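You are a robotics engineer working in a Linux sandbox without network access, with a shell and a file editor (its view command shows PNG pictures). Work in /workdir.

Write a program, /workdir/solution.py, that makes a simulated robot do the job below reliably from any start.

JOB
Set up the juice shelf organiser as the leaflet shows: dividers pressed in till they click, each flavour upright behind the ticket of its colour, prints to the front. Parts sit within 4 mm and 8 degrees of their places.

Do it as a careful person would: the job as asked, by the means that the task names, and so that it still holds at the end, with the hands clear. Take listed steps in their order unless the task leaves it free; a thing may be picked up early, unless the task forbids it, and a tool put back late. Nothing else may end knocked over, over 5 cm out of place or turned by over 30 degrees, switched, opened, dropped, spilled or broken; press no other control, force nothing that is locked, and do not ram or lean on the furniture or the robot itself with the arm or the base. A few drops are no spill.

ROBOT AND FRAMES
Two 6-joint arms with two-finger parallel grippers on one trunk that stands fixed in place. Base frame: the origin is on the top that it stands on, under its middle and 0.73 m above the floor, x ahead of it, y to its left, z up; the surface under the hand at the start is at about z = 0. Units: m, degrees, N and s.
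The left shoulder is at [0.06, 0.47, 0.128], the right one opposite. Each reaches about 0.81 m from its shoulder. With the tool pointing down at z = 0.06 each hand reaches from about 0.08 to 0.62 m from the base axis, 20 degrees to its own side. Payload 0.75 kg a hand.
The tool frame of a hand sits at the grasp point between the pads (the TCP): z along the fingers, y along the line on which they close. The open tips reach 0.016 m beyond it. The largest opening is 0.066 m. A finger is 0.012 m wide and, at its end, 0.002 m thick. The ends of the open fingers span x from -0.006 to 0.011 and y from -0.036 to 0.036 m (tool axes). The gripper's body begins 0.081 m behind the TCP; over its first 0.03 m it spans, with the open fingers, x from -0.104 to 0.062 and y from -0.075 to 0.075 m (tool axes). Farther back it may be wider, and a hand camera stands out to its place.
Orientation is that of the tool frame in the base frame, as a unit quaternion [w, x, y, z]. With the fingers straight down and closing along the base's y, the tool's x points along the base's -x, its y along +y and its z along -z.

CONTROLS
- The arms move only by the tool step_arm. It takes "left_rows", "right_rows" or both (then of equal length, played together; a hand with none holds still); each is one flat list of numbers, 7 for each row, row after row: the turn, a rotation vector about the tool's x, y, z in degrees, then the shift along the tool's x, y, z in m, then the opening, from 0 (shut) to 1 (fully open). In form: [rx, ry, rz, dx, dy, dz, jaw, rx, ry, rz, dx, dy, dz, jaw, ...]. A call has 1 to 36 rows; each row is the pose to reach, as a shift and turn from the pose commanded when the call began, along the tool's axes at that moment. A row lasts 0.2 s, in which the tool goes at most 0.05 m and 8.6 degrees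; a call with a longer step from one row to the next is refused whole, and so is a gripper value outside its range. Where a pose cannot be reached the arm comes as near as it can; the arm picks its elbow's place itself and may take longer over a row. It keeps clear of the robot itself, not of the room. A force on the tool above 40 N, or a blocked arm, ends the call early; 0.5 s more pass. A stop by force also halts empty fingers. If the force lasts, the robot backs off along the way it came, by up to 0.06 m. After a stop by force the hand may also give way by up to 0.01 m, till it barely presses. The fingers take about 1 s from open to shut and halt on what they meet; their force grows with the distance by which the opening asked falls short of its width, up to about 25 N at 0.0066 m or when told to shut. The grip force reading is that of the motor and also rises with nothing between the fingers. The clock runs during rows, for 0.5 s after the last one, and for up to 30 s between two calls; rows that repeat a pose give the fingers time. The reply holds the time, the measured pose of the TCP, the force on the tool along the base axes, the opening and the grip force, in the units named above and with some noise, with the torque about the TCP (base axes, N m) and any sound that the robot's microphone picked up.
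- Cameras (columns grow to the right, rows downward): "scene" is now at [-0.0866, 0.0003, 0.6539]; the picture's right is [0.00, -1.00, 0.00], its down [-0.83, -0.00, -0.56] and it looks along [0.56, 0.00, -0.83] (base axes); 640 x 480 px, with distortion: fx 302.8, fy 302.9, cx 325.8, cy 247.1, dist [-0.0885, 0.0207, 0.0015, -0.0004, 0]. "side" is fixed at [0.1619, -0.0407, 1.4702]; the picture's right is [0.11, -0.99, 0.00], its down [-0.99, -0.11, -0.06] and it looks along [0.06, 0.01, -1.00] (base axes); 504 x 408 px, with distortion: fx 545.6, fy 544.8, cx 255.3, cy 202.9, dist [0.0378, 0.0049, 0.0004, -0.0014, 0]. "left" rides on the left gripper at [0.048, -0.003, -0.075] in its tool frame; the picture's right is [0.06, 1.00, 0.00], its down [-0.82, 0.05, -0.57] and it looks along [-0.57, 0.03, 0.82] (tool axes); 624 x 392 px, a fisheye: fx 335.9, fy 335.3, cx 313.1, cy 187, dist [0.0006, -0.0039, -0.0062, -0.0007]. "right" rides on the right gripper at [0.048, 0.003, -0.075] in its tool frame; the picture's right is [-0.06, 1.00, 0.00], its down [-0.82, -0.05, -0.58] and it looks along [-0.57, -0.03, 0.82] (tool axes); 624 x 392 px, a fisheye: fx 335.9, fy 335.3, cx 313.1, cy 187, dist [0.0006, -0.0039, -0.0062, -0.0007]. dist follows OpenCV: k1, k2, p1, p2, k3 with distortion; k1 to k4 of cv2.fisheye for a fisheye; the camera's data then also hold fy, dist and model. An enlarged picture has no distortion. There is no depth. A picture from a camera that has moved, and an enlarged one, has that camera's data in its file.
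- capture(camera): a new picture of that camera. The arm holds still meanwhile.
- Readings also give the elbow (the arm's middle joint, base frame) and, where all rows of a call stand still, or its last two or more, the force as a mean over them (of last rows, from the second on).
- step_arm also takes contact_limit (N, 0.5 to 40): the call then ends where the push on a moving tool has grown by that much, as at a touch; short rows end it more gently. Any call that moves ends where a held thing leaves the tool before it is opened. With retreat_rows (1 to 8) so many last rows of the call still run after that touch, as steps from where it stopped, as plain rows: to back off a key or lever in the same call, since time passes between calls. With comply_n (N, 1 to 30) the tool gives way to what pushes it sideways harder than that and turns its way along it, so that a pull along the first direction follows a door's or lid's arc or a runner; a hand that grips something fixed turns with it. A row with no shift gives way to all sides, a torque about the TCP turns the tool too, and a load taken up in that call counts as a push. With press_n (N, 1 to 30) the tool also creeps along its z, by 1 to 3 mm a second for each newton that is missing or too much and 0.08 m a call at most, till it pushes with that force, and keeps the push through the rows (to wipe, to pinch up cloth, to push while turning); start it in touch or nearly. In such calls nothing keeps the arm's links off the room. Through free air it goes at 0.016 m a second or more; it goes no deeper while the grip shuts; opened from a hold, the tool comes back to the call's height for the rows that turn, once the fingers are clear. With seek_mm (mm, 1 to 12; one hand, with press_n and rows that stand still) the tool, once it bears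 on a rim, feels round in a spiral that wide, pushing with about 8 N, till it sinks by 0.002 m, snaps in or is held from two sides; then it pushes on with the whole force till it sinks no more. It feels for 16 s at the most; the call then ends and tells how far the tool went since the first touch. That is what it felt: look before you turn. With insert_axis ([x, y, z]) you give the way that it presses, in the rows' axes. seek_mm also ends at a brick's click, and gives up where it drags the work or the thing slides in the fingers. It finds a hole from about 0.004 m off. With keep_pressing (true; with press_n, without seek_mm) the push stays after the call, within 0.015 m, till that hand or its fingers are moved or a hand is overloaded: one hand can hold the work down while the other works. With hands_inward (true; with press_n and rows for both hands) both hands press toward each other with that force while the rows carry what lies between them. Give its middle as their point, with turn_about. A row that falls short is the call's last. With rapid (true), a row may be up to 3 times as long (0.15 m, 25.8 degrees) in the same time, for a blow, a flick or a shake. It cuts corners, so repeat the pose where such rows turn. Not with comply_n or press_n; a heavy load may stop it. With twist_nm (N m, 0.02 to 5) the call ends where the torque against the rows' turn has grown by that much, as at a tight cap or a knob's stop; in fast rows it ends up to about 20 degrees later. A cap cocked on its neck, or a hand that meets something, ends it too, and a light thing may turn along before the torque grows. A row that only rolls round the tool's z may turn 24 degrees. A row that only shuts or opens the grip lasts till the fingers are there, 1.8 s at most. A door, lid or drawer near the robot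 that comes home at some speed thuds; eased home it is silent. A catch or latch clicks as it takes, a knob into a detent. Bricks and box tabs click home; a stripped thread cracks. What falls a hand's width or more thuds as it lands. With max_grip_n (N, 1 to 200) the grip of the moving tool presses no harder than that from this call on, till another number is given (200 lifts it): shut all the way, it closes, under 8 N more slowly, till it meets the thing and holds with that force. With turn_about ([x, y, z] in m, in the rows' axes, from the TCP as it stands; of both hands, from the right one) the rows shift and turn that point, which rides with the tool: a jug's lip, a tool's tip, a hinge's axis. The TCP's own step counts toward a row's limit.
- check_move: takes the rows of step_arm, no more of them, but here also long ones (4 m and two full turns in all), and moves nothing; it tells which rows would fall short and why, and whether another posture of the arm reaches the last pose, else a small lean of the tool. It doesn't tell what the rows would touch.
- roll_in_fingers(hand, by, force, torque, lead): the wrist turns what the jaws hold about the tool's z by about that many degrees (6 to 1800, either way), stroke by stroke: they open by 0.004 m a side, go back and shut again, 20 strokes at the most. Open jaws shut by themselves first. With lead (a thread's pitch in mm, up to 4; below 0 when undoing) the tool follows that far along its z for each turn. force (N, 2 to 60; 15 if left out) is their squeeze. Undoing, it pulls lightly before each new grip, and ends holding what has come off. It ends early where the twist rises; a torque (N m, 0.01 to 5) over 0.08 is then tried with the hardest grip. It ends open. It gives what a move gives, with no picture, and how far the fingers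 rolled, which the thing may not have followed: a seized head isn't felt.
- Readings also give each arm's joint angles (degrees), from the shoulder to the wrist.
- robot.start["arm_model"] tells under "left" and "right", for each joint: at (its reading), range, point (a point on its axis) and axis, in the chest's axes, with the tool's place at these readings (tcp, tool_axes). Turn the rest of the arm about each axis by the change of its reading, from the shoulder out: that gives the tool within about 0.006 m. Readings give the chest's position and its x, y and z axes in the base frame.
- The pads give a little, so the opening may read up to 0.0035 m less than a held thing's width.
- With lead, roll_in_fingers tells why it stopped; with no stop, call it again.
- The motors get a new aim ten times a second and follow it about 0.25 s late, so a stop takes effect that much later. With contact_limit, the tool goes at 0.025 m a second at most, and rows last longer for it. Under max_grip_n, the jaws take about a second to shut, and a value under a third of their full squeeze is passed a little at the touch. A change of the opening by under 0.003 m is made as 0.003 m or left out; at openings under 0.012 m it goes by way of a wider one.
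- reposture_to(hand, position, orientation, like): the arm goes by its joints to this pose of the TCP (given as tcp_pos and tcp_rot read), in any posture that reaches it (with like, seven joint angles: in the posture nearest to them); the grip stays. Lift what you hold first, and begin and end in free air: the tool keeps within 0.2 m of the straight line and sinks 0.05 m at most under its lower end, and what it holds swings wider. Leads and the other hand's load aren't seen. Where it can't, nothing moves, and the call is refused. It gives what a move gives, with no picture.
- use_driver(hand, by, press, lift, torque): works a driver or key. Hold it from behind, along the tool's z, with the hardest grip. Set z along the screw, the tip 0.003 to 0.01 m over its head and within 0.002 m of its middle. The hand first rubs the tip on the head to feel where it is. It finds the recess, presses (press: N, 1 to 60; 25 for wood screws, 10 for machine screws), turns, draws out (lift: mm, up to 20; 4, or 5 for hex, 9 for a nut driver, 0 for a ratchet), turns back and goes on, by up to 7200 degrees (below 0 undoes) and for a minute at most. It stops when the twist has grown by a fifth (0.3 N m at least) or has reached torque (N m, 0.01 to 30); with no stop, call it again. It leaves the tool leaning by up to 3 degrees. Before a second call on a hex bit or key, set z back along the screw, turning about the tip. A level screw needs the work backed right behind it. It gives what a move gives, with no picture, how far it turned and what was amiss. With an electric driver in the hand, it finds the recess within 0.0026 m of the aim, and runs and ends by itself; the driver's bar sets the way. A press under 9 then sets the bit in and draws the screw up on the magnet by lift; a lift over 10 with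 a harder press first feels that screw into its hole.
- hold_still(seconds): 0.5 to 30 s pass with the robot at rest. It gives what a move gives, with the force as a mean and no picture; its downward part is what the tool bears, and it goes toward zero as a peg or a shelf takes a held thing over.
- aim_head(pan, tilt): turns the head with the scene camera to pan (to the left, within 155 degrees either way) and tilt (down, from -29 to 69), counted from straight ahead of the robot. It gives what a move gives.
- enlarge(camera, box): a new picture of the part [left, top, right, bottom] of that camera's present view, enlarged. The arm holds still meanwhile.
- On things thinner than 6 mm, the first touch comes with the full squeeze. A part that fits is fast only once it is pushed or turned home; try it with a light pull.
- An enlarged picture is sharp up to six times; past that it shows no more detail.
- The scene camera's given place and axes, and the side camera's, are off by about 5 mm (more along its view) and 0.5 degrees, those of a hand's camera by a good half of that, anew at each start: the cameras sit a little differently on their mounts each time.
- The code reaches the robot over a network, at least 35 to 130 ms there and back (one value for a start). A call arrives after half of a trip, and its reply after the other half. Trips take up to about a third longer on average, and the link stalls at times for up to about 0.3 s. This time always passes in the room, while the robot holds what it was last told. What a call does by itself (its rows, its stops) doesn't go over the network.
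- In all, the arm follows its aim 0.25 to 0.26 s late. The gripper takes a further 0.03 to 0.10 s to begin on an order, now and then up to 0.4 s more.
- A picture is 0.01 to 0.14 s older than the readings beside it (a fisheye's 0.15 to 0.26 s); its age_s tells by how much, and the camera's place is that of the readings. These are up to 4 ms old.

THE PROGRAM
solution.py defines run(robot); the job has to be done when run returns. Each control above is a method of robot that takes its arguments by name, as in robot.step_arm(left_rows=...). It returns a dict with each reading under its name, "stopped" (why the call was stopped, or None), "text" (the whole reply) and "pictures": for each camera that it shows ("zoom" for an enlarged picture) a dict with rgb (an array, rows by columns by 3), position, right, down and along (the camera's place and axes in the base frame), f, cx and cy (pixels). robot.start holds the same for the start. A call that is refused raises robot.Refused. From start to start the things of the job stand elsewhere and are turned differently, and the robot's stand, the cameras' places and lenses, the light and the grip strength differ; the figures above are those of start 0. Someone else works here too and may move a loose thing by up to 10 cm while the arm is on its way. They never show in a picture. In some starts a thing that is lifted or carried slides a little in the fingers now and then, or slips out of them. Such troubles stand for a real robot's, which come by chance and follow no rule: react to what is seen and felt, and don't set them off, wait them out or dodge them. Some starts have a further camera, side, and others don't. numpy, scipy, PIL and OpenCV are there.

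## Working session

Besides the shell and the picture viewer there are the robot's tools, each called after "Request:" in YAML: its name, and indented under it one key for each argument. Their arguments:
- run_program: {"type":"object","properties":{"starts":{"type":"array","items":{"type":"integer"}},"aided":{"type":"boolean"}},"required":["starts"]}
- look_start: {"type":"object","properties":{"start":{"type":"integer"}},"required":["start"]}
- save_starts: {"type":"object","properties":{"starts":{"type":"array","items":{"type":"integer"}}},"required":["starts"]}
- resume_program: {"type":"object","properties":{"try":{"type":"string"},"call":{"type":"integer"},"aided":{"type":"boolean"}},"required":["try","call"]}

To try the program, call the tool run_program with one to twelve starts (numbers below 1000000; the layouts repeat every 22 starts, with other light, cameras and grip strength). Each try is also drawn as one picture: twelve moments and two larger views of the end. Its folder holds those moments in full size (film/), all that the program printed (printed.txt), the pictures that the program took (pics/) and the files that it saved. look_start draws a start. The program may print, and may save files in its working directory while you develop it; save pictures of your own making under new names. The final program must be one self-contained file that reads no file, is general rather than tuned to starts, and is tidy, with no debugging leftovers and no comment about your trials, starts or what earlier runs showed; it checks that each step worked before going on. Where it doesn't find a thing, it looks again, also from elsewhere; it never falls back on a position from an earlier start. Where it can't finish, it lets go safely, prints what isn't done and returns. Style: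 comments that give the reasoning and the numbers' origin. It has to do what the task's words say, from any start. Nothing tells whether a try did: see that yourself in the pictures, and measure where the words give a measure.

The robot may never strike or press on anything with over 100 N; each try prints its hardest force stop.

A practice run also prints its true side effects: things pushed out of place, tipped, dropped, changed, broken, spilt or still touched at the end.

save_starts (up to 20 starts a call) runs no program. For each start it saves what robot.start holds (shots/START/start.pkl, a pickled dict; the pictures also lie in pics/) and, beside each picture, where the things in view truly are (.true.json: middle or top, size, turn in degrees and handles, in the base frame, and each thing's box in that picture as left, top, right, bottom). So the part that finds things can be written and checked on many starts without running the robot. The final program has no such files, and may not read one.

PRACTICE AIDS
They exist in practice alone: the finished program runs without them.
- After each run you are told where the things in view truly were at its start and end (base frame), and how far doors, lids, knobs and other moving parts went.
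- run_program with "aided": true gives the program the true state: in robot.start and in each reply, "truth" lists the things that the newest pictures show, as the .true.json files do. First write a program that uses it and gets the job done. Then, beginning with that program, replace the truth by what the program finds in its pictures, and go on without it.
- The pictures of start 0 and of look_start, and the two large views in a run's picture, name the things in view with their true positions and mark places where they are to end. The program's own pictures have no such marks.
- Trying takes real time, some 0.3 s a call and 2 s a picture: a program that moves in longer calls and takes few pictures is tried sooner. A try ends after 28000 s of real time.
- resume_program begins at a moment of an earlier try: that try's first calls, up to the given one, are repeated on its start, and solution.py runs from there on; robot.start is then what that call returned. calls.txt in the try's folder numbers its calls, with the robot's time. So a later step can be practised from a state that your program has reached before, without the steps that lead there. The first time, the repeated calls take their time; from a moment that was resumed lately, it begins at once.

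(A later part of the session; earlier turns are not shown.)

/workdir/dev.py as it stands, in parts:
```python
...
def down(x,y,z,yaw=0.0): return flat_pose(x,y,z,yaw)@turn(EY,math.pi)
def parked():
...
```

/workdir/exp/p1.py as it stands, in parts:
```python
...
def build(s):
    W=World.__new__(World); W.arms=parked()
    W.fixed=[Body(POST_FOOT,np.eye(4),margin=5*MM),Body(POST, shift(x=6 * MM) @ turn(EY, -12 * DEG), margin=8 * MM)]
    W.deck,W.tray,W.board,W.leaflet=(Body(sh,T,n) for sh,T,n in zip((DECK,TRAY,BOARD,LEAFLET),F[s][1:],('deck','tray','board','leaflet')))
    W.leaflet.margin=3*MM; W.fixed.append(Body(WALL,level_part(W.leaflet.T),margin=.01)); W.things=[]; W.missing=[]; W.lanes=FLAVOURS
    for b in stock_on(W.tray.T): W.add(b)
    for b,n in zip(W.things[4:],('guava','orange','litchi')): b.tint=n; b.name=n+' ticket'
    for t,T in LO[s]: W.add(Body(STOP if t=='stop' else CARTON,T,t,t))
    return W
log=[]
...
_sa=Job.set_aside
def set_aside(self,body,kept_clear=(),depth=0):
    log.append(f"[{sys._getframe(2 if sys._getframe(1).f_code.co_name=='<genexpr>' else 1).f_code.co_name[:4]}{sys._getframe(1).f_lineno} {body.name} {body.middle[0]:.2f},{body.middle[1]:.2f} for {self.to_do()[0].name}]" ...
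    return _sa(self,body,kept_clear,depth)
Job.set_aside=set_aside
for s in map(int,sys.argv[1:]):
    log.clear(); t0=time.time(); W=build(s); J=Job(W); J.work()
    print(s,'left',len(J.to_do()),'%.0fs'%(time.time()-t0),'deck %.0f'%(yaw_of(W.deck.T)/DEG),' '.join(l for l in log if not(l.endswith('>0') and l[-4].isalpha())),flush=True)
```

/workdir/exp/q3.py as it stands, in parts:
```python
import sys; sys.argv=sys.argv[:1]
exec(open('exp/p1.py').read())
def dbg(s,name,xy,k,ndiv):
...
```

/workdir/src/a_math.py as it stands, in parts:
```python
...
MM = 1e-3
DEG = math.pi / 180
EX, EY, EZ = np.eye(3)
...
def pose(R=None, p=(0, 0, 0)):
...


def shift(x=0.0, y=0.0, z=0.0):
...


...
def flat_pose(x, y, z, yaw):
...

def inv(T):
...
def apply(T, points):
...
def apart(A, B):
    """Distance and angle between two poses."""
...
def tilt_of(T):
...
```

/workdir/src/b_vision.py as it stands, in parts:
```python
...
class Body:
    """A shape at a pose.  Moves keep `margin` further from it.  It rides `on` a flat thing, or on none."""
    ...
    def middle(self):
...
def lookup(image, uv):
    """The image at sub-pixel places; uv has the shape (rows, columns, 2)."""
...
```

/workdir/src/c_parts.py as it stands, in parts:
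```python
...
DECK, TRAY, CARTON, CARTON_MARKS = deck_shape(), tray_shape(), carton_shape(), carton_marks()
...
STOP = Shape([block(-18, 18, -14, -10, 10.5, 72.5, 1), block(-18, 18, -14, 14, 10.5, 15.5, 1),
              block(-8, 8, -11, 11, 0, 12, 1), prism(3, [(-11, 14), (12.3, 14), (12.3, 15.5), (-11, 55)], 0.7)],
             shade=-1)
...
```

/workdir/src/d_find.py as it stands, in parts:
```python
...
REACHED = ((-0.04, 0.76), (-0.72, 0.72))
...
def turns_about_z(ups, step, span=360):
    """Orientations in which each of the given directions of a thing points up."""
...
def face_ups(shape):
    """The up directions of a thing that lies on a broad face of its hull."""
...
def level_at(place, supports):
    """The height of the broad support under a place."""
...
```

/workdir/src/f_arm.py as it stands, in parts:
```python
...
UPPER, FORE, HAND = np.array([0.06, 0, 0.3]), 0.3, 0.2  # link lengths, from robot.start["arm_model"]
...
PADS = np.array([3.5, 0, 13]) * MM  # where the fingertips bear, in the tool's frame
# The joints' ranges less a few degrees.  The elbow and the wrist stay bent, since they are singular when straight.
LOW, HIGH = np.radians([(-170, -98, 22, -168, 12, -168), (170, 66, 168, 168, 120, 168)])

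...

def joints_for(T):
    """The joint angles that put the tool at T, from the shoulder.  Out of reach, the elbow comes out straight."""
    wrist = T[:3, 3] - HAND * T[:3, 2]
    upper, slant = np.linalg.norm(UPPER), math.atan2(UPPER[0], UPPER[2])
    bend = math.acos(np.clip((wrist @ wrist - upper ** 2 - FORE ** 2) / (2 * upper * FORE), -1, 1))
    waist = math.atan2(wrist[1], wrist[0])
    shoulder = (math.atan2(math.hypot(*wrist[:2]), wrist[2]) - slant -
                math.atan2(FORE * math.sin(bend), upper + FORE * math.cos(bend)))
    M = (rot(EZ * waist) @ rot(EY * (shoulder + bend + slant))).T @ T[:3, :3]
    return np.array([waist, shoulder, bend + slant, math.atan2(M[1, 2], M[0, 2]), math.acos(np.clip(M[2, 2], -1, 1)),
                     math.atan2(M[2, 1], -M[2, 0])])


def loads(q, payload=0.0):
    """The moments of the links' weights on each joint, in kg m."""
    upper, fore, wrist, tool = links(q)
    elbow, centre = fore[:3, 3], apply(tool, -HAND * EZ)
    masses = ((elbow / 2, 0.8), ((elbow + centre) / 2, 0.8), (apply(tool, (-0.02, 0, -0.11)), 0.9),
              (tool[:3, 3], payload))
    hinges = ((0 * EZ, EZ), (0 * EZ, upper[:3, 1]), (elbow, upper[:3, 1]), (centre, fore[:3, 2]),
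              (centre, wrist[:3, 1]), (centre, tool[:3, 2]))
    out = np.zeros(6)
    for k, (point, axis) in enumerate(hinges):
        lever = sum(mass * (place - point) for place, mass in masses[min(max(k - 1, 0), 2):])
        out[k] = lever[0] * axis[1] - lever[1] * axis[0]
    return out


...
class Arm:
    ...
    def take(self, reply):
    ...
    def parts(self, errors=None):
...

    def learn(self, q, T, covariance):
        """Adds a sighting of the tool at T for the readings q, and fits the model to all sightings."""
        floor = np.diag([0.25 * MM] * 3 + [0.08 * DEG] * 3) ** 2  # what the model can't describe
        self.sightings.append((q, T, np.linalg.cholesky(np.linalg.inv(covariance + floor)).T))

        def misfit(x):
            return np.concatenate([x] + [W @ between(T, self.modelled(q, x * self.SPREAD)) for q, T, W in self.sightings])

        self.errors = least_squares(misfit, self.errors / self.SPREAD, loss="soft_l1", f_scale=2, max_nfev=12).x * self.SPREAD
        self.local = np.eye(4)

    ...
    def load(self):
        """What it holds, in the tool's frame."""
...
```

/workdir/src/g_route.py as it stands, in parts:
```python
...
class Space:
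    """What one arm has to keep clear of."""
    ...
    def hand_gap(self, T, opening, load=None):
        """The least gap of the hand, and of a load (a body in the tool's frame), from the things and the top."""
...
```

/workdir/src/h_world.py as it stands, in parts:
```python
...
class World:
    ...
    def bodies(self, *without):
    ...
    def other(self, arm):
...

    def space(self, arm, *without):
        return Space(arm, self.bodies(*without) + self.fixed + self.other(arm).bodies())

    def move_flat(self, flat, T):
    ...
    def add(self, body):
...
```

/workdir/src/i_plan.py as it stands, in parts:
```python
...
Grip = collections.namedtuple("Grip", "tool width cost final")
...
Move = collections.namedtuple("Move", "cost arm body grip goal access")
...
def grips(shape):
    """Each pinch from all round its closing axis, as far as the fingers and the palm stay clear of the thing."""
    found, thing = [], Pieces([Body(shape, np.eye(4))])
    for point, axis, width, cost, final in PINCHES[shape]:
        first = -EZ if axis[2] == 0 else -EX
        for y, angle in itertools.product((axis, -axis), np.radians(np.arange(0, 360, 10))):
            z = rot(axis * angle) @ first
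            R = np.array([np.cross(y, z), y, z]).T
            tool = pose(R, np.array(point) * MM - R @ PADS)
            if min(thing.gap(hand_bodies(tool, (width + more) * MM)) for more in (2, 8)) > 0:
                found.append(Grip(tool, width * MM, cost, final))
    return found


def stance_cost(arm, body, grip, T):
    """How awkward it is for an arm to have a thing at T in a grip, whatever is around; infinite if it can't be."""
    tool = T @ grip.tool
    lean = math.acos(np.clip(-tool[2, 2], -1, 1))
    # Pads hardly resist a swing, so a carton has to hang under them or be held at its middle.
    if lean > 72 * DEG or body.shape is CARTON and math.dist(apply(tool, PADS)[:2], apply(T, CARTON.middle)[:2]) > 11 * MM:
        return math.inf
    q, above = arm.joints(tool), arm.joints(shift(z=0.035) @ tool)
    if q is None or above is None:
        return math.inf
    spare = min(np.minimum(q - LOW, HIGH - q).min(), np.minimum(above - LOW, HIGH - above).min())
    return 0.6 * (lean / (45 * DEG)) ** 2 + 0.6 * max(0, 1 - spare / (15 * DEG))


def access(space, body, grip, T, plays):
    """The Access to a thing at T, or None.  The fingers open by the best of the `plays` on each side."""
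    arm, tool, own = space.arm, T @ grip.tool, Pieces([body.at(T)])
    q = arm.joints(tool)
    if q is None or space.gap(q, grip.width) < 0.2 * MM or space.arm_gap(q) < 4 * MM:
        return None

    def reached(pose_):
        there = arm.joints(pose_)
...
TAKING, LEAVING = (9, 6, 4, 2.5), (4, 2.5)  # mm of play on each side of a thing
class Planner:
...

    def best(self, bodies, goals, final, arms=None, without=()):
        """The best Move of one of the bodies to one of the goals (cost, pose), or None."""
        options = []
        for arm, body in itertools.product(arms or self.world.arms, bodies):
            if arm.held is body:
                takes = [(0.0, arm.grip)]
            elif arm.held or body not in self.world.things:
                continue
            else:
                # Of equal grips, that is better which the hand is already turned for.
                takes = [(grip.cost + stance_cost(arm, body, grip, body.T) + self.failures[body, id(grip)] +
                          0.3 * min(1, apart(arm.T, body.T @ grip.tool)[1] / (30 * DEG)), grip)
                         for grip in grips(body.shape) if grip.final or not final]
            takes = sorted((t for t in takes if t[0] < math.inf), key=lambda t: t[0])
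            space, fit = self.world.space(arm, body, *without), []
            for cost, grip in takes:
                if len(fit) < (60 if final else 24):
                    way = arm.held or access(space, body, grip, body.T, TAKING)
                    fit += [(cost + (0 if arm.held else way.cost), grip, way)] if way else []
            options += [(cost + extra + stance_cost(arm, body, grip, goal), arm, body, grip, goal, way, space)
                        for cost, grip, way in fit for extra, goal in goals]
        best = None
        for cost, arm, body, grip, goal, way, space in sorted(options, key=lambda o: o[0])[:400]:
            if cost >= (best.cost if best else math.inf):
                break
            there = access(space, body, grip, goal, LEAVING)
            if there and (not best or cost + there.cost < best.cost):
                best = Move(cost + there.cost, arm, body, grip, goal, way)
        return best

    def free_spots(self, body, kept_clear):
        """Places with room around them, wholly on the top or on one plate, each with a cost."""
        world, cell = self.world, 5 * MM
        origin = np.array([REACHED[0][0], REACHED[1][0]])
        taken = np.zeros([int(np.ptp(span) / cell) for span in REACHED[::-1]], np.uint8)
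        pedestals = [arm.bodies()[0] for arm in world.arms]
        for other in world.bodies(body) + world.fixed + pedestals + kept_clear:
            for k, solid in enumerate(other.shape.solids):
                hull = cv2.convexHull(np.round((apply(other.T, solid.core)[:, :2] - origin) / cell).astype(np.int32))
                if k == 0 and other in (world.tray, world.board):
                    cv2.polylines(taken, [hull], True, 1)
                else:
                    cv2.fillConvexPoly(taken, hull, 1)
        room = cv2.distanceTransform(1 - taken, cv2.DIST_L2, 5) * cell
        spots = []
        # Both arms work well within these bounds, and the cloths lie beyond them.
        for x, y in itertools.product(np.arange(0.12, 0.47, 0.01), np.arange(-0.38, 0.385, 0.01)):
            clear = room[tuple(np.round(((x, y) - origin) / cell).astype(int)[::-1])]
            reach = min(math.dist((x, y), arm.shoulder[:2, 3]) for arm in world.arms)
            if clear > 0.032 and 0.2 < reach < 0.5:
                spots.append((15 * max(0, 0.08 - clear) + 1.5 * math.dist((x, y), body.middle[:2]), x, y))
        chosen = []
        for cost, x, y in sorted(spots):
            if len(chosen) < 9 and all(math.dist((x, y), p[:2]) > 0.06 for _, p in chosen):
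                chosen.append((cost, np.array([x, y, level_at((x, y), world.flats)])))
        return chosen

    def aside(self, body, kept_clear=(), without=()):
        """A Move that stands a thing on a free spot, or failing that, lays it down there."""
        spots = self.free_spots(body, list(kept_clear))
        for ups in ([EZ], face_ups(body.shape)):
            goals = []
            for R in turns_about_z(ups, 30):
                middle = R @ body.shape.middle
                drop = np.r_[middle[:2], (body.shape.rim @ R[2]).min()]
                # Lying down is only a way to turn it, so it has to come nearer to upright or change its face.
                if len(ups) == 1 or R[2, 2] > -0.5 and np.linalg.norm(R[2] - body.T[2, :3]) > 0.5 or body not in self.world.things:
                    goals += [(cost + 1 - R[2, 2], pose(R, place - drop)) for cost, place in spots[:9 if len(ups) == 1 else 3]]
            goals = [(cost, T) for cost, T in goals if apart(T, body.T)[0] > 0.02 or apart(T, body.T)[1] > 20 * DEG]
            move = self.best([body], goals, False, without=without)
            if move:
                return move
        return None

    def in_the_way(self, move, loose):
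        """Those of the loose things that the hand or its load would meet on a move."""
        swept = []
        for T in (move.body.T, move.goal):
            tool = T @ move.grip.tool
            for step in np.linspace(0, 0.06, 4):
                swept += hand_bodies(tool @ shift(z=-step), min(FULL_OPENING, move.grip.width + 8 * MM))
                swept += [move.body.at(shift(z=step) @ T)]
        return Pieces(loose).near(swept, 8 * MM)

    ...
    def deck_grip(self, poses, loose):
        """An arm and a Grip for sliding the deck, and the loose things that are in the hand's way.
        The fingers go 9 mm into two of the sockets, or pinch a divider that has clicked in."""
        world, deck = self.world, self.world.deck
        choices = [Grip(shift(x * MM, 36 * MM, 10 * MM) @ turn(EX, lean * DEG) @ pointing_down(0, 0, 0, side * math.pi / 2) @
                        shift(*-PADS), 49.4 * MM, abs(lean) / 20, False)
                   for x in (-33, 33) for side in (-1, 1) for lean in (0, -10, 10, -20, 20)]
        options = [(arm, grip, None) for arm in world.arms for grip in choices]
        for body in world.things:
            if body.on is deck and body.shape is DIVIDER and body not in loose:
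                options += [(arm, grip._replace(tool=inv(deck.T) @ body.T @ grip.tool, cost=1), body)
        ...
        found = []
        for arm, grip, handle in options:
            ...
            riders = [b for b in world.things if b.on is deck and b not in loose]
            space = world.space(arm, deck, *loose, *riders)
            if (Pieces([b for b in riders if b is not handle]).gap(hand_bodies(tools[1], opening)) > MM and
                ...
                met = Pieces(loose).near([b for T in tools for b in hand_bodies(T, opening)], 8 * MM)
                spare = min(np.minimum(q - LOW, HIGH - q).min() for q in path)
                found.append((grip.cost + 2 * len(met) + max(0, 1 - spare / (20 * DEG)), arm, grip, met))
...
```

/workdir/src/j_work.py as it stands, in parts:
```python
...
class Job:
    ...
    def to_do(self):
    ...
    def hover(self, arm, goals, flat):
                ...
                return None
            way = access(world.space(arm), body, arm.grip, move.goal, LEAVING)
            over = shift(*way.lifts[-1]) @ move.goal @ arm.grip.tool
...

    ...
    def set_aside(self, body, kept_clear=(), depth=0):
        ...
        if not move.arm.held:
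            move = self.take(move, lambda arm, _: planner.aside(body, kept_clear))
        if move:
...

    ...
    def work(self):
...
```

```bash
cd /workdir && python3 - <<'E'
p='src/i_plan.py'; s=open(p).read()
a=s.index("    def best(self, bodies"); b=s.index("    def free_spots")
s=s[:a]+'''    def best(self, bodies, goals, final, arms=None, without=()):
        """The best Move of one of the bodies to one of the goals (cost, pose), or None."""
        extras, ups = np.array([cost for cost, _ in goals]), np.reshape([T[2, :3] for _, T in goals], (-1, 3))
        takes = []
        for arm, body in itertools.product(arms or self.world.arms, bodies if goals else ()):
            if arm.held is body:
                costs = [(0.0, arm.grip)]
            elif arm.held or body not in self.world.things:
                continue
            else:
                # Of equal grips, that is better which the hand is already turned for.
                costs = [(grip.cost + stance_cost(arm, body, grip, body.T) + self.failures[body, id(grip)] +
                          0.3 * min(1, apart(arm.T, body.T @ grip.tool)[1] / (30 * DEG)), grip)
                         for grip in grips(body.shape) if grip.final or not final]
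            space = self.world.own_space(arm, body, *without)
            takes += [(cost + (extras + lean_cost(ups @ grip.tool[:3, 2])).min(), cost, space, body, grip) for cost, grip in costs]
        best, tried = Move(math.inf, *[None] * 5), 0
        for least, cost, space, body, grip in sorted(takes, key=lambda t: t[0]):
            if least >= best.cost or tried > 50:
                break
            arm = space.arm
            way = None if arm.held else access(space, body, grip, body.T, TAKING)
            if not arm.held and not way:
                continue
            cost, tried = cost + (way.cost if way else 0), tried + 1
            ends = sorted(((cost + extra + stance_cost(arm, body, grip, T), T) for extra, T in goals), key=lambda e: e[0])
            for total, goal in ends[:10]:
                there = total < best.cost and access(space, body, grip, goal, LEAVING)
                if there and total + there.cost < best.cost:
                    best = Move(total + there.cost, arm, body, grip, goal, way)
        return best if best.arm else None

'''+s[b:]
a=s.index("    def aside(self"); b=s.index("    def in_the_way")
s=s[:a]+'''    def raising_cost(self, body, T):
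        """How awkward it would be to stand a thing up that lies at T with room around it."""
        handy = [grip for grip in grips(body.shape) if grip.tool[2, 2] < -0.6 and (T @ grip.tool)[2, 2] < -0.6 and
                 abs((T @ grip.tool)[2, 1]) < 0.3]
        return min((grip.cost + lean_cost(grip.tool[2, 2]) + stance_cost(arm, body, grip, T)
                    for grip in handy for arm in self.world.arms), default=math.inf)

    def aside(self, body, kept_clear=(), without=(), arms=None):
        """A Move that stands a thing on a free spot, or failing that, lays it down so that it can be stood up."""
        spots = self.free_spots(body, list(kept_clear))
        for ups in ([EZ], face_ups(body.shape)):
            goals = []
            for R, (cost, place) in itertools.product(turns_about_z(ups, 30), spots[:9 if len(ups) == 1 else 4]):
                T = pose(R, place - np.r_[(R @ body.shape.middle)[:2], (body.shape.rim @ R[2]).min()])
                if apart(T, body.T)[0] > 0.02 or apart(T, body.T)[1] > 20 * DEG:
                    goals.append((cost + (self.raising_cost(body, T) if len(ups) > 1 else 0), T))
            move = self.best([body], [goal for goal in goals if goal[0] < math.inf], False, arms, without)
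            if move:
                return move
        return None

'''+s[b:]
s=s.replace('''def stance_cost(arm, body, grip, T):
    """How awkward it is for an arm to have a thing at T in a grip, whatever is around; infinite if it can't be."""
    tool = T @ grip.tool
    lean = math.acos(np.clip(-tool[2, 2], -1, 1))
''','''def lean_cost(rise):
    """For a tool whose axis rises by that much; it is -1 when the tool points straight down."""
    lean = np.arccos(np.clip(-rise, -1, 1))
    return np.where(lean < 72 * DEG, 0.6 * (lean / (45 * DEG)) ** 2, math.inf)


def stance_cost(arm, body, grip, T):
    """How awkward it is for an arm to have a thing at T in a grip, whatever is around; infinite if it can't be."""
    tool = T @ grip.tool
    cost = float(lean_cost(tool[2, 2]))
''')
s=s.replace("if lean > 72 * DEG or body.shape","if cost == math.inf or body.shape")
s=s.replace("return 0.6 * (lean / (45 * DEG)) ** 2 + 0.6 * max","return cost + 0.6 * max")
s=s.replace("found.append(Grip(tool, width * MM, cost, final))","found.append(Grip(tool, width * MM, cost, final and z[2] < -math.cos(52 * DEG)))")
s=s.replace("space = world.space(arm, deck, *loose, *riders)","space = world.own_space(arm, deck, *loose, *riders)")
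open(p,'w').write(s)
p='src/h_world.py'; s=open(p).read()
s=s.replace('''    def space(self, arm, *without):
        return Space(arm, self.bodies(*without) + self.fixed + self.other(arm).bodies())
''','''    def space(self, arm):
        return Space(arm, self.bodies() + self.fixed + self.other(arm).bodies())

    def own_space(self, arm, *without):
        """The space that an arm will have when the other is parked."""
        return Space(arm, self.bodies(*without) + self.fixed + self.other(arm).bodies()[:1])
''')
open(p,'w').write(s)
p='src/f_arm.py'; s=open(p).read()
s=s.replace("[(-170, -98, 22, -168, 12, -168), (170, 66, 168, 168, 120, 168)]","[(-170, -98, 22, -168, 12, -171), (170, 66, 168, 168, 120, 171)]")
open(p,'w').write(s)
p='src/j_work.py'; s=open(p).read()
s=s.replace("way = access(world.space(arm), body","way = access(world.own_space(arm), body")
s=s.replace("lambda arm, _: planner.aside(body, kept_clear))","lambda arm, _: planner.aside(body, kept_clear, arms=[arm]))")
open(p,'w').write(s)
p='exp/p1.py'; s=open(p).read()
s=s.replace("J.work()","J.work()").replace("""' '.join(l for l in log if""","""' '.join(l for l in dict.fromkeys(log) if""")
s=s.replace("log=[]\n","log=[]\nimport builtins\ndef print(*a,**k):\n    if str(a[0]).startswith('Looking'): log.append('<'+a[0][15:]+'>')\n    else: builtins.print(*a,**k)\nimport dev; dev.print=print\n")
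s=s.replace("{body.name} {body.middle[0]:.2f},{body.middle[1]:.2f} for {self.to_do()[0].name}]","{body.name[:4]} {body.middle[0]:.2f},{body.middle[1]:.2f}]")
s=s.replace("    for t,T in LO[s]: W.add(Body(STOP if t=='stop' else CARTON,T,t,t))","    for t,T in LO[s]: W.add(Body(STOP if t=='stop' else CARTON,T if T[0,3]<.66 and (s,t,T[0,3]>.53)!=(12,'stop',True) else flat_pose(.15,.2,0,0),t,t))")
open(p,'w').write(s)
E
(./py exp/p1.py 20 1 3 5 7 9 11 13 15 17 19 > /tmp/a.txt 2>&1 & ./py exp/p1.py 0 2 4 6 8 10 12 14 16 18 21 > /tmp/b.txt 2>&1; wait); cat /tmp/a.txt /tmp/b.txt | cut -c1-420 | head -40
```

```text
Still running in the background as job /tmp/bash_jobs.1000/ebe31567e2cd (pid 4068).
```

```bash
sleep 60; cat /tmp/a.txt /tmp/b.txt | cut -c1-420 | head -40
```

```text
20 left 0 11s deck -0 l:deck0 r:stop40>50 l:oran10>10
1 left 0 15s deck -12 l:deck0 [fill233 stop 0.47,0.16] l:stop20>70* l:oran10>10 [fill233 guav 0.14,-0.10] r:guav28>60* [fill233 oran 0.14,-0.34] r:oran30>60*
3 left 0 50s deck 0 r:deck0 [fill233 stop 0.54,0.27] l:stop11>54* r:stop26>20 l:oran20>20 [fill233 oran 0.32,-0.41] r:oran48>40*
5 left 0 13s deck -0 r:deck0 l:oran10>10 [fill233 guav 0.40,-0.40] r:guav30>60* r:guav10>10 [fill233 litc 0.41,-0.55] r:litc43>50*
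7 left 0 21s deck 180 [brin250 litc 0.39,-0.07] l:litc39>50* r:deck0 [fill233 stop 0.46,0.55] l:stop30>60* [fill233 guav 0.54,-0.49] r:guav30>60* r:guav10>10 r:oran11>10
0 left 0 13s deck -0 l:deck0 [fill233 stop 0.44,0.16] l:stop20>70* l:oran10>10
2 left 0 10s deck 0 l:deck0 l:divi10>10 l:stop10>10 l:oran10>10 r:guav10>10
4 left 0 34s deck 0 l:deck0 [fill233 stop 0.37,0.12] l:stop30>60* l:oran10>10 [fill233 litc 0.09,-0.27] r:litc49>40* [fill233 oran 0.46,-0.12] r:oran1>0* [fill233 oran 0.40,-0.12] r:oran40>50*
6 left 0 28s deck 0 l:deck0 l:stop41>50 l:oran10>10 [fill233 guav 0.46,-0.06] r:guav10>10* [fill233 guav 0.44,-0.22] r:guav40>50* [fill233 litc 0.37,-0.49] r:litc46>40*
8 left 0 15s deck 0 l:deck0 [fill230 stop 0.47,0.31] l:stop10>20* l:oran10>10 [fill233 guav 0.15,-0.25] r:guav20>70* [fill233 oran 0.13,-0.33] r:oran29>60*
10 left 0 39s deck -0 [brin250 oran 0.27,-0.16] r:oran49>40* [brin250 stop 0.39,0.08] r:stop43>70* l:deck0 l:oran10>10 [fill233 guav 0.59,-0.35] r:guav10>10* [fill233 guav 0.39,-0.16] r:guav40>50* [fill233 litc 0.50,-0.14] r:litc19>70*
12 left 0 17s deck 0 l:deck0 l:oran10>10 [fill233 guav 0.31,-0.44] r:guav49>40*
14 left 0 23s deck 180 r:deck0 [fill230 stop 0.34,0.23] l:stop21>50* [fill230 stop 0.45,0.23] l:stop32>30* [fill233 guav 0.47,-0.51] r:guav31>60* r:guav10>10 [fill233 litc 0.20,-0.59] r:litc49>40* r:litc10>10 r:oran9>10
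16 left 0 19s deck 0 l:deck0 l:oran10>10 [fill233 guav 0.54,-0.50] r:guav50>40* [fill233 oran 0.14,-0.34] r:oran49>40*
18 left 0 39s deck 0 [brin250 oran 0.39,-0.07] l:oran50>40* l:deck0 [fill230 stop 0.40,0.29] l:stop6>20* l:stop41>50 l:oran10>10 [fill233 guav 0.16,-0.19] r:guav10>10* [fill233 guav 0.14,-0.16] r:guav40>50*
```

```bash
pkill -f exp/p1.py; cd /workdir && cat > exp/q3.py <<'E'
import sys; S=list(map(int,sys.argv[1:])); sys.argv=sys.argv[:1]
exec(open('exp/p1.py').read())
import collections
for s,xy in ((9,(.54,-.27)),(21,(.52,-.06))):
    W=build(s); W.move_flat(W.deck,flat_pose(.22,.005,0,0)); J=Job(W)
    b=min(W.things,key=lambda t:math.dist(t.middle[:2],xy)); W.things=[b]
    for a in W.arms:
        sp=W.own_space(a,b); n=0
        for g in grips(b.shape):
            c=stance_cost(a,b,g,b.T)
            if c<9 and abs((b.T@g.tool)[2,1])<.3:
                print(s,a.hand[0],apply(g.tool,PADS)[2]//MM,'lean %3.0f'%(180-tilt_of(b.T@g.tool)/DEG),'up %3.0f'%(180-tilt_of(g.tool)/DEG),'%.2f'%c,access(sp,b,g,b.T,TAKING) is not None,'%.1f'%(sp.hand_gap(b.T@g.tool,g.width)/MM),end=' | '); n+=1
                if n>14: break
        print()
    t=time.time(); m=J.planner.aside(b,[W.deck]); print(time.time()-t, m and (m.cost,m.goal))
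E
timeout 300 ./py exp/q3.py
```

```text
Traceback (most recent call last):
  File "/workdir/exp/q3.py", line 14, in <module>
    print()
    ~~~~~^^
  File "<string>", line 16, in print
IndexError: tuple index out of range
```

```bash
cd /workdir && sed -i "s/if str(a\[0\]).startswith/if a and str(a[0]).startswith/" exp/p1.py && timeout 300 ./py exp/q3.py
```

```text
9 r 64.0 lean  30 up 120 0.32 False -3.0 | 9 r 64.0 lean  20 up 110 0.12 False -8.9 | 9 r 64.0 lean  10 up 100 0.03 False -11.9 | 9 r 64.0 lean   2 up  90 0.00 False -14.8 | 9 r 64.0 lean  10 up  80 0.03 False -30.3 | 9 r 53.0 lean  30 up 120 0.37 True 2.3 | 9 r 53.0 lean  20 up 110 0.12 False -4.7 | 9 r 53.0 lean  10 up 100 0.03 False -7.5 | 9 r 53.0 lean   2 up  90 0.00 False -12.5 | 9 r 53.0 lean  10 up  80 0.03 False -21.5 | 
9.92709732055664 (np.float64(3.7506910132778035), array([[ 0.  , -1.  ,  0.  ,  0.38],
       [ 0.  ,  0.  ,  1.  , -0.33],
       [-1.  ,  0.  ,  0.  ,  0.03],
       [ 0.  ,  0.  ,  0.  ,  1.  ]]))
21 l 64.0 lean  60 up  30 1.61 False -32.1 | 21 l 64.0 lean  70 up  20 2.02 False -50.1 | 21 l 64.0 lean  60 up  30 1.61 False -26.2 | 21 l 64.0 lean  70 up  20 2.01 False -34.2 | 
21 r 64.0 lean  70 up 160 1.47 False -21.4 | 21 r 64.0 lean  60 up 150 1.08 False -13.9 | 21 r 64.0 lean  50 up 140 0.76 False -7.1 | 21 r 64.0 lean  40 up 130 0.49 False -1.2 | 21 r 64.0 lean  30 up 120 0.28 True 3.8 | 21 r 64.0 lean  21 up 110 0.26 True 7.5 | 21 r 64.0 lean  70 up 160 1.47 False -52.9 | 21 r 64.0 lean  60 up 150 1.08 False -30.3 | 21 r 64.0 lean  50 up 140 0.76 False -11.3 | 21 r 64.0 lean  40 up 130 0.49 False -4.5 | 21 r 64.0 lean  30 up 120 0.28 True 1.4 | 21 r 64.0 lean  21 up 110 0.21 True 6.3 | 21 r 53.0 lean  70 up 160 1.47 False -14.2 | 21 r 53.0 lean  60 up 150 1.08 False -13.2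 | 21 r 53.0 lean  50 up 140 0.76 False -6.4 | 
10.529218912124634 (np.float64(2.9787557513878027), array([[ 1.  ,  0.  ,  0.  ,  0.44],
       [ 0.  ,  0.  , -1.  , -0.17],
       [ 0.  ,  1.  ,  0.  ,  0.03],
       [ 0.  ,  0.  ,  0.  ,  1.  ]]))
```

```bash
cd /workdir && python3 - <<'E'
p='exp/p1.py'; s=open(p).read()
s=s.replace("    return _sa(self,body,kept_clear,depth)","    if len(log)>42 or time.time()-t0>100: raise StopIteration\n    return _sa(self,body,kept_clear,depth)")
s=s.replace("J=Job(W); J.work()\n","J=Job(W)\n    try: J.work()\n    except (StopIteration,RuntimeError): pass\n").replace("dict.fromkeys(log)","log")
open(p,'w').write(s)
E
(timeout 400 ./py exp/p1.py 9 11 13 > /tmp/a.txt 2>&1 & timeout 400 ./py exp/p1.py 21 15 17 19 > /tmp/b.txt 2>&1; wait); cat /tmp/a.txt /tmp/b.txt | cut -c1-620 | head -40
```

```text
9 left 3 113s deck 0 [brin250 stop 0.30,0.14] r:stop35>50* l:deck0 [fill233 stop 0.25,0.29] l:stop20>20* [fill233 stop 0.39,0.10] l:stop30>60* l:oran10>10 [fill233 guav 0.54,-0.27] r:guav30>30* [fill233 guav 0.38,-0.28] r:guav10>10* [fill233 guav 0.38,-0.28] r:guav10>10* [fill233 guav 0.38,-0.28]
11 left 0 54s deck 0 l:deck0 l:stop9>10 [fill233 stop 0.50,0.20] l:stop10>34* l:stop26>20 l:oran10>10 r:guav10>10 [fill233 guav 0.29,-0.56] r:guav45>40*
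13 left 0 12s deck -0 l:deck0 l:stop19>20 l:oran30>30
21 left 2 110s deck 0 l:deck0 [fill233 stop 0.55,0.34] l:stop31>60* l:oran10>10 [fill233 guav 0.43,-0.48] r:guav48>40* [fill233 litc 0.52,-0.06] r:litc21>20* [fill233 litc 0.43,-0.23] r:litc10>10* [fill233 litc 0.43,-0.23] r:litc10>10* [fill233 litc 0.43,-0.23] r:litc10>10* [fill233 litc 0.43,-0.23] r:litc10>10* [fill233 litc 0.43,-0.23]
15 left 0 18s deck 0 [brin250 guav 0.24,-0.07] l:guav29>50* l:deck0 [fill230 stop 0.43,0.31] l:stop23>40* l:oran10>10
17 left 0 14s deck 180 l:deck0 r:guav10>10 [fill233 litc 0.13,-0.15] r:litc49>40* r:litc10>10 r:oran11>10
19 left 0 13s deck 0 l:deck0 l:stop41>50 l:oran10>10 r:guav10>10 [fill233 litc 0.28,-0.49] r:litc49>40*
```

```bash
cd /workdir && python3 - <<'E'
p='src/i_plan.py'; s=open(p).read()
a=s.index("    def free_spots"); b=s.index("    def in_the_way")
s=s[:a]+'''    def free_poses(self, body, ups, kept_clear):
        """Poses of a thing, each with a cost, that have room around them and lie wholly on the top or on one plate."""
        world, cell = self.world, 5 * MM
        origin = np.array([REACHED[0][0], REACHED[1][0]])
        taken = np.zeros([int(np.ptp(span) / cell) for span in REACHED[::-1]], np.uint8)
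        pedestals = [arm.bodies()[0] for arm in world.arms]
        for other in world.bodies(body) + world.fixed + pedestals + list(kept_clear):
            for k, solid in enumerate(other.shape.solids):
                hull = cv2.convexHull(np.round((apply(other.T, solid.core)[:, :2] - origin) / cell).astype(np.int32))
                if k == 0 and other in (world.tray, world.board):
                    cv2.polylines(taken, [hull], True, 1)
                else:
                    cv2.fillConvexPoly(taken, hull, 1)
        distances = cv2.distanceTransform(1 - taken, cv2.DIST_L2, 5) * cell

        def room(points):
            return lookup(distances, (np.reshape(points, (1, -1, 2)) - origin) / cell).min()

        # Both arms work well within these bounds, and the cloths lie beyond them.
        spots = sorted((15 * max(0, 0.08 - room((x, y))) + 1.5 * math.dist((x, y), body.middle[:2]), x, y)
                       for x, y in itertools.product(np.arange(0.12, 0.47, 0.01), np.arange(-0.38, 0.385, 0.01))
                       if room((x, y)) > 0.032 and 0.2 < min(math.dist((x, y), arm.shoulder[:2, 3]) for arm in world.arms) < 0.5)
        chosen, poses = [], []
        for cost, x, y in spots:
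            if len(chosen) < 10 and all(math.dist((x, y), other) > 0.06 for other in chosen):
                chosen.append((x, y))
                for R in turns_about_z(ups, 30):
                    place = np.array([x, y, level_at((x, y), world.flats) - (body.shape.rim @ R[2]).min()])
                    T = pose(R, place - R @ body.shape.middle * [1, 1, 0])
                    moved = apart(T, body.T)[0] > 0.02 or apart(T, body.T)[1] > 20 * DEG
                    if moved and room(apply(T, body.shape.rim[::5])[:, :2]) > 0.01:
                        poses.append((cost, T))
        return poses

    def raising_cost(self, body, T, spaces):
        """How awkward it would be to stand a thing up again if it lay at T."""
        handy = [grip for grip in grips(body.shape) if grip.tool[2, 2] < -0.6 and T[2, :3] @ grip.tool[:3, 2] < -0.6 and
                 abs(T[2, :3] @ grip.tool[:3, 1]) < 0.3]
        options = [(grip.cost + lean_cost(grip.tool[2, 2]) + stance_cost(space.arm, body, grip, T), grip, space)
                   for grip in handy for space in spaces]
        for cost, grip, space in sorted(options, key=lambda o: o[0])[:4]:
            tool = T @ grip.tool
            if cost < math.inf and all(space.hand_gap(tool @ shift(z=-back), grip.width + 0.012) > 2 * MM for back in (0, 0.05)):
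                return cost
        return math.inf

    def aside(self, body, kept_clear=(), without=(), arms=None):
        """A Move that stands a thing on a free spot, or failing that, lays it down so that it can be stood up."""
        move = self.best([body], self.free_poses(body, [EZ], kept_clear), False, arms, without)
        if not move:
            spaces = [self.world.own_space(arm, body) for arm in self.world.arms]
            goals = [(cost + self.raising_cost(body, T, spaces), T) for cost, T in self.free_poses(body, face_ups(body.shape), kept_clear)]
            move = self.best([body], [goal for goal in goals if goal[0] < math.inf], False, arms, without)
        return move

'''+s[b:]
open(p,'w').write(s)
E
(timeout 500 ./py exp/p1.py 9 4 6 3 > /tmp/a.txt 2>&1 & timeout 500 ./py exp/p1.py 21 10 18 1 > /tmp/b.txt 2>&1; wait); cat /tmp/a.txt /tmp/b.txt | cut -c1-620 | head -40
```

```text
9 left 3 105s deck 0 [brin250 stop 0.30,0.14] r:stop35>50* l:deck0 [fill233 stop 0.25,0.29] l:stop20>20* [fill233 stop 0.39,0.10] r:stop40>50* l:oran10>10 [fill233 guav 0.54,-0.27]
4 left 0 66s deck 0 l:deck0 [fill233 stop 0.37,0.12] l:stop30>60* l:oran10>10 [fill233 litc 0.09,-0.27] r:litc49>40* [fill233 oran 0.46,-0.12] r:oran1>0* [fill233 oran 0.40,-0.12] r:oran40>50*
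6 left 0 62s deck 0 l:deck0 l:stop41>50 l:oran10>10 [fill233 guav 0.46,-0.06] r:guav10>10* [fill233 guav 0.44,-0.22] r:guav40>50* [fill233 litc 0.37,-0.49] r:litc46>40*
3 left 1 106s deck 0 r:deck0 [fill233 stop 0.54,0.27] l:stop11>54* r:stop26>20 l:oran20>20 [fill233 oran 0.32,-0.41]
21 left 0 64s deck 0 l:deck0 [fill233 stop 0.55,0.34] l:stop31>60* l:oran10>10 [fill233 guav 0.43,-0.48] r:guav48>40* [fill233 litc 0.52,-0.06] r:litc21>20* [fill233 litc 0.43,-0.23] r:litc50>40*
10 left 0 77s deck -0 [brin250 oran 0.27,-0.16] r:oran49>40* [brin250 stop 0.39,0.08] r:stop43>70* l:deck0 l:oran10>10 [fill233 guav 0.59,-0.35] r:guav10>10* [fill233 guav 0.39,-0.16] r:guav40>50* [fill233 litc 0.50,-0.14] r:litc19>70*
18 left 0 65s deck 0 [brin250 oran 0.39,-0.07] l:oran50>40* l:deck0 [fill230 stop 0.40,0.29] l:stop6>20* l:stop41>50 l:oran10>10 [fill233 guav 0.16,-0.19] r:guav10>10* [fill233 guav 0.14,-0.16] r:guav40>50*
1 left 0 18s deck -12 l:deck0 [fill233 stop 0.47,0.16] l:stop20>70* l:oran10>10 [fill233 guav 0.14,-0.10] r:guav28>60* [fill233 oran 0.14,-0.34] r:oran30>60*
```

```bash
cd /workdir && python3 - <<'E'
p='src/f_arm.py'; s=open(p).read()
a=s.index("def joints_for(T):"); b=s.index("def loads(")
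s=s[:a]+'''def joints_for(T):
    """The joint angles that put the tool at a pose, or at each of an array of poses, from the shoulder.
    Out of reach, the elbow comes out straight."""
    x, y, z = (T[..., k, 3] - HAND * T[..., k, 2] for k in range(3))
    upper, slant = math.hypot(*UPPER), math.atan2(UPPER[0], UPPER[2])
    bend = np.arccos(np.clip((x * x + y * y + z * z - upper ** 2 - FORE ** 2) / (2 * upper * FORE), -1, 1))
    waist = np.arctan2(y, x)
    pitch = np.arctan2(np.hypot(x, y), z) - np.arctan2(FORE * np.sin(bend), upper + FORE * np.cos(bend)) + bend
    cw, sw, cp, sp = (f(a)[..., None] for a in (waist, pitch) for f in (np.cos, np.sin))
    # The rows of the tool's orientation in the forearm's frame.
    outward = cw * T[..., 0, :3] + sw * T[..., 1, :3]
    u, v, w = cp * outward - sp * T[..., 2, :3], cw * T[..., 1, :3] - sw * T[..., 0, :3], sp * outward + cp * T[..., 2, :3]
    return np.stack([waist, pitch - bend - slant, bend + slant, np.arctan2(v[..., 2], u[..., 2]),
                     np.arccos(np.clip(w[..., 2], -1, 1)), np.arctan2(w[..., 1], -w[..., 0])], -1)


'''+s[b:]
s=s.replace('''    def learn(self, q, T, covariance):''','''    def spare(self, poses):
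        """For an array of the tool's poses, about how far the joints are from the ends of their ranges."""
        base, zeros, _, _ = self.parts()
        true = joints_for(inv(base) @ poses)
        return np.minimum(np.minimum(true - zeros - LOW, HIGH - true + zeros).min(-1), true[..., 2] - LOW[2] + 3 * DEG)

    def learn(self, q, T, covariance):''')
open(p,'w').write(s)
p='src/i_plan.py'; s=open(p).read()
a=s.index("def lean_cost("); b=s.index("def access(")
s=s[:a]+'''def stance_costs(arm, shape, poses, tools):
    """How awkward it is for an arm to have a thing at some poses with the tool at some poses on it, whatever is
    around; infinite where it can't be.  The two arrays are broadcast against each other."""
    tools = poses @ tools
    lean = np.arccos(np.clip(-tools[..., 2, 2], -1, 1))
    spare = np.minimum(arm.spare(tools), arm.spare(shift(z=0.035) @ tools))
    # Pads hardly resist a swing, so a carton has to hang under them or be held at its middle.
    lever = np.linalg.norm((tools @ np.r_[PADS, 1] - poses @ np.r_[shape.middle, 1])[..., :2], axis=-1)
    possible = (lean < 72 * DEG) & (spare > 0) & ((lever < 11 * MM) | (shape is not CARTON))
    return np.where(possible, lean_cost(lean) + 0.6 * np.maximum(0, 1 - spare / (15 * DEG)), math.inf)


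def lean_cost(lean):
    return 0.6 * (lean / (45 * DEG)) ** 2


'''+s[b:]
a=s.index("    def best(self"); b=s.index("    def free_poses")
s=s[:a]+'''    def best(self, bodies, goals, final, arms=None, without=()):
        """The best Move of one of the bodies to one of the goals (cost, pose), or None."""
        extras, poses = np.array([cost for cost, _ in goals]), np.reshape([T for _, T in goals], (-1, 4, 4))
        takes = []
        for arm, body in itertools.product(arms or self.world.arms, bodies if goals else ()):
            if arm.held is not body and (arm.held or body not in self.world.things):
                continue
            choices = [arm.grip] if arm.held else [grip for grip in grips(body.shape) if grip.final or not final]
            tools, costs = np.array([grip.tool for grip in choices]), np.zeros(len(choices))
            if not arm.held:
                # Of equal grips, that is better which the hand is already turned for.
                turned = np.arccos(np.clip((np.sum(arm.T[:3, :3] * (body.T @ tools)[:, :3, :3], (1, 2)) - 1) / 2, -1, 1))
                costs = (stance_costs(arm, body.shape, body.T, tools) + 0.3 * np.minimum(1, turned / (30 * DEG)) +
                         [grip.cost + self.failures[body, id(grip)] for grip in choices])
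            space = self.world.own_space(arm, body, *without)
            takes += [(costs[k] + extras + stance_costs(arm, body.shape, poses, tools[k]), space, body, choices[k])
                      for k in np.flatnonzero(costs < math.inf)]
        best, tried = Move(math.inf, *[None] * 5), 0
        for costs, space, body, grip in sorted(takes, key=lambda take: take[0].min()):
            if costs.min() >= best.cost or tried > 50:
                break
            way = None if space.arm.held else access(space, body, grip, body.T, TAKING)
            if way or space.arm.held:
                costs, tried = costs + (way.cost if way else 0), tried + 1
                for k in np.argsort(costs)[:12]:
                    there = costs[k] < best.cost and access(space, body, grip, poses[k], LEAVING)
                    if there and costs[k] + there.cost < best.cost:
                        best = Move(costs[k] + there.cost, space.arm, body, grip, poses[k], way)
        return best if best.arm else None

'''+s[b:]
a=s.index("    def raising_cost"); b=s.index("    def in_the_way")
s=s[:a]+'''    def raising_costs(self, body, poses):
        """How awkward it would be to stand a thing up again if it lay at each of some poses."""
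        handy = [grip for grip in grips(body.shape) if grip.tool[2, 2] < -0.6]
        tools, spaces = np.array([grip.tool for grip in handy]), [self.world.own_space(arm, body) for arm in self.world.arms]
        own = [grip.cost + lean_cost(math.acos(min(1, -grip.tool[2, 2]))) for grip in handy]
        for T in poses:
            costs = np.array([own + stance_costs(space.arm, body.shape, T, tools) for space in spaces])
            costs[:, np.abs(tools[:, :3, 1] @ T[2, :3]) > 0.3] = math.inf  # one finger would have to get under it
            best = zip(*np.unravel_index(np.argsort(costs, axis=None)[:4], costs.shape))
            yield next((costs[a, k] for a, k in best if costs[a, k] < 2.5 and all(
                spaces[a].hand_gap(T @ tools[k] @ shift(z=-back), handy[k].width + 0.012) > 2 * MM for back in (0, 0.05))), math.inf)

    def aside(self, body, kept_clear=(), without=(), arms=None):
        """A Move that stands a thing on a free spot, or failing that, lays it down so that it can be stood up."""
        move = self.best([body], self.free_poses(body, [EZ], kept_clear), False, arms, without)
        if not move:
            goals = self.free_poses(body, face_ups(body.shape), kept_clear)
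            costs = self.raising_costs(body, [T for _, T in goals])
            move = self.best([body], [(a + b, T) for (a, T), b in zip(goals, costs) if b < math.inf], False, arms, without)
        return move

'''+s[b:]
s=s.replace("spare = min(np.minimum(q - LOW, HIGH - q).min() for q in path)","spare = arm.spare(np.array(tools)).min()")
open(p,'w').write(s)
E
(timeout 500 ./py exp/p1.py 9 4 6 3 > /tmp/a.txt 2>&1 & timeout 500 ./py exp/p1.py 21 10 18 1 > /tmp/b.txt 2>&1; wait); cat /tmp/a.txt /tmp/b.txt | cut -c1-620 | head -40
```

```text
9 left 0 21s deck 0 [brin250 stop 0.30,0.14] r:stop35>50* l:deck0 [fill233 stop 0.25,0.29] l:stop20>20* [fill233 stop 0.39,0.10] r:stop40>50* l:oran10>10 [fill233 guav 0.54,-0.27] r:guav30>30* [fill233 guav 0.38,-0.34] r:guav50>40*
4 left 0 17s deck 0 l:deck0 [fill233 stop 0.37,0.12] l:stop30>60* l:oran10>10 [fill233 litc 0.09,-0.27] r:litc49>40* [fill233 oran 0.46,-0.12] r:oran1>0* [fill233 oran 0.40,-0.12] r:oran40>50*
6 left 0 17s deck 0 l:deck0 l:stop41>50 l:oran10>10 [fill233 guav 0.46,-0.06] r:guav10>10* [fill233 guav 0.44,-0.22] r:guav50>40* [fill233 litc 0.37,-0.49] r:litc46>40*
3 left 0 19s deck 0 r:deck0 [fill233 stop 0.54,0.27] l:stop11>54* r:stop26>20 l:oran20>20 [fill233 oran 0.32,-0.41] r:oran48>40*
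21 left 0 16s deck 0 l:deck0 [fill233 stop 0.55,0.34] l:stop31>60* l:oran10>10 [fill233 guav 0.43,-0.48] r:guav48>40* [fill233 litc 0.52,-0.06] r:litc21>20* [fill233 litc 0.43,-0.23] r:litc50>40*
10 left 0 21s deck 0 [brin250 oran 0.27,-0.16] r:oran49>40* [brin250 stop 0.39,0.08] r:stop43>70* l:deck0 l:oran10>10 [fill233 guav 0.59,-0.35] r:guav10>10* [fill233 guav 0.39,-0.16] r:guav40>50* [fill233 litc 0.50,-0.14] r:litc19>70*
18 left 0 19s deck 0 [brin250 oran 0.39,-0.07] l:oran50>40* l:deck0 [fill230 stop 0.40,0.29] l:stop6>20* l:stop41>50 l:oran10>10 [fill233 guav 0.16,-0.19] r:guav10>10* [fill233 guav 0.14,-0.16] r:guav40>50*
1 left 0 12s deck -12 l:deck0 [fill233 stop 0.47,0.16] l:stop20>70* l:oran10>10 [fill233 guav 0.14,-0.10] r:guav28>60* [fill233 oran 0.14,-0.34] r:oran30>60*
```

```bash
cd /workdir && df -h . | tail -1; ls runs/015*/ runs/015*/pics | head -24; head -5 runs/015*/calls.txt | cut -c1-200; python3 -c "
import json
for t in json.load(open('shots/0/pics/000_scene.true.json'))[:30]: print(str(t)[:230]) if t['name'] in ('lane deck','back stop','guava drink carton') else 0" | head -5
```

```text
/dev/vda        252G  2.4G   79G   3% /
runs/015_start20/:
calls.txt
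film
film.png
pics
printed.txt
solution.py

runs/015_start20/pics:
000_left.json
000_left.png
000_right.json
000_right.png
000_scene.json
000_scene.png
000_side.json
000_side.png
005_scene.json
005_scene.png
006_zoom.json
006_zoom.png
007_zoom.json
007_zoom.png
008_zoom.json
==> runs/015_start20/calls.txt <==
1 1.9 s reposture_to
2 4.0 s reposture_to
3 5.2 s aim_head
4 5.3 s capture
5 5.5 s enlarge

==> runs/015_start42/calls.txt <==
1 1.6 s reposture_to
2 3.4 s reposture_to
3 4.5 s aim_head
4 4.5 s capture
5 4.5 s enlargeTraceback (most recent call last):
  File "<string>", line 3, in <module>
    for t in json.load(open('shots/0/pics/000_scene.true.json'))[:30]: print(str(t)[:230]) if t['name'] in ('lane deck','back stop','guava drink carton') else 0
             ~~~~~~~~~~~~~~~~~~~~~~~~~~~~~~~~~~~~~~~~~~~~~~~~~~~^^^^^
KeyError: slice(None, 30, None)
```

```bash
cd /workdir && python3 -c "
import json
d=json.load(open('shots/0/pics/000_scene.true.json')); print(d.keys())
L=[v for v in d.values() if isinstance(v,list)][0]
seen=set()
for t in L:
    if t['name'] not in seen: print(str(t)[:260]); seen.add(t['name'])" | head -8; tail -c 700 runs/015_start20/printed.txt; du -sh runs
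```

```text
dict_keys(['time_s', 'things'])
{'name': 'lane deck', 'centre': [0.378, 0.015, 0.008], 'size': [0.224, 0.16, 0.016], 'yaw': 37.0, 'tilt': 0, 'foot_top_z': [0.0, 0.016], 'box': [272, 201, 373, 290]}
{'name': 'back stop', 'centre': [0.321, 0.454, 0.044], 'size': [0.036, 0.028, 0.072], 'yaw': 106.0, 'tilt': 0, 'foot_top_z': [0.008, 0.081], 'box': [128, 237, 155, 264]}
{'name': 'guava shelf ticket', 'centre': [0.266, 0.273, 0.031], 'size': [0.05, 0.004, 0.046], 'yaw': -90.0, 'tilt': 0, 'foot_top_z': [0.008, 0.054], 'box': [197, 269, 222, 278]}
{'name': 'litchi shelf ticket', 'centre': [0.265, 0.423, 0.031], 'size': [0.05, 0.004, 0.046], 'yaw': -90.0, 'tilt': 0, 'foot_top_z': [0.008, 0.054], 'box': [135, 269, 162, 278]}
{'name': 'orange shelf ticket', 'centre': [0.265, 0.348, 0.031], 'size': [0.05, 0.004, 0.046], 'yaw': -90.0, 'tilt': 0, 'foot_top_z': [0.008, 0.054], 'box': [166, 269, 192, 278]}
{'name': 'guava drink carton', 'centre': [0.114, -0.2, 0.06], 'size': [0.047, 0.038, 0.12], 'yaw': -117.0, 'tilt': 0, 'foot_top_z': [0.0, 0.12], 'box': [405, 311, 450, 357]}
{'name': 'litchi drink carton', 'centre': [0.279, -0.282, 0.068], 'size': [0.047, 0.038, 0.12], 'yaw': -147.0, 'tilt': 0, 'foot_top_z': [0.008, 0.128], 'box': [430, 237, 473, 286]}
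ns)
    ~~~~~~~~~^^^^^^^^^^^^^^^^^^^^^^^^^^^^^^^^^^^^
  File "solution.py", line 1276, in play
    d = between(steps[-1], T)
  File "solution.py", line 68, in between
    return np.r_[B[:3, 3] - A[:3, 3], rotvec(B[:3, :3] @ A[:3, :3].T)]
                                      ~~~~~~^^^^^^^^^^^^^^^^^^^^^^^^^
  File "solution.py", line 30, in rotvec
    return Rotation.from_matrix(R[:3, :3]).as_rotvec()
           ~~~~~~~~~~~~~~~~~~~~^^^^^^^^^^^
  File "scipy/spatial/transform/_rotation.pyx", line 1143, in scipy.spatial.transform._rotation.Rotation.from_matrix
ValueError: Non-positive determinant (left-handed or null coordinate frame) in rotation matrix 0: [[0. 0. 0.]
 [0. 0. 0.]
 [0. 0. 0.]].
684M	runs
```

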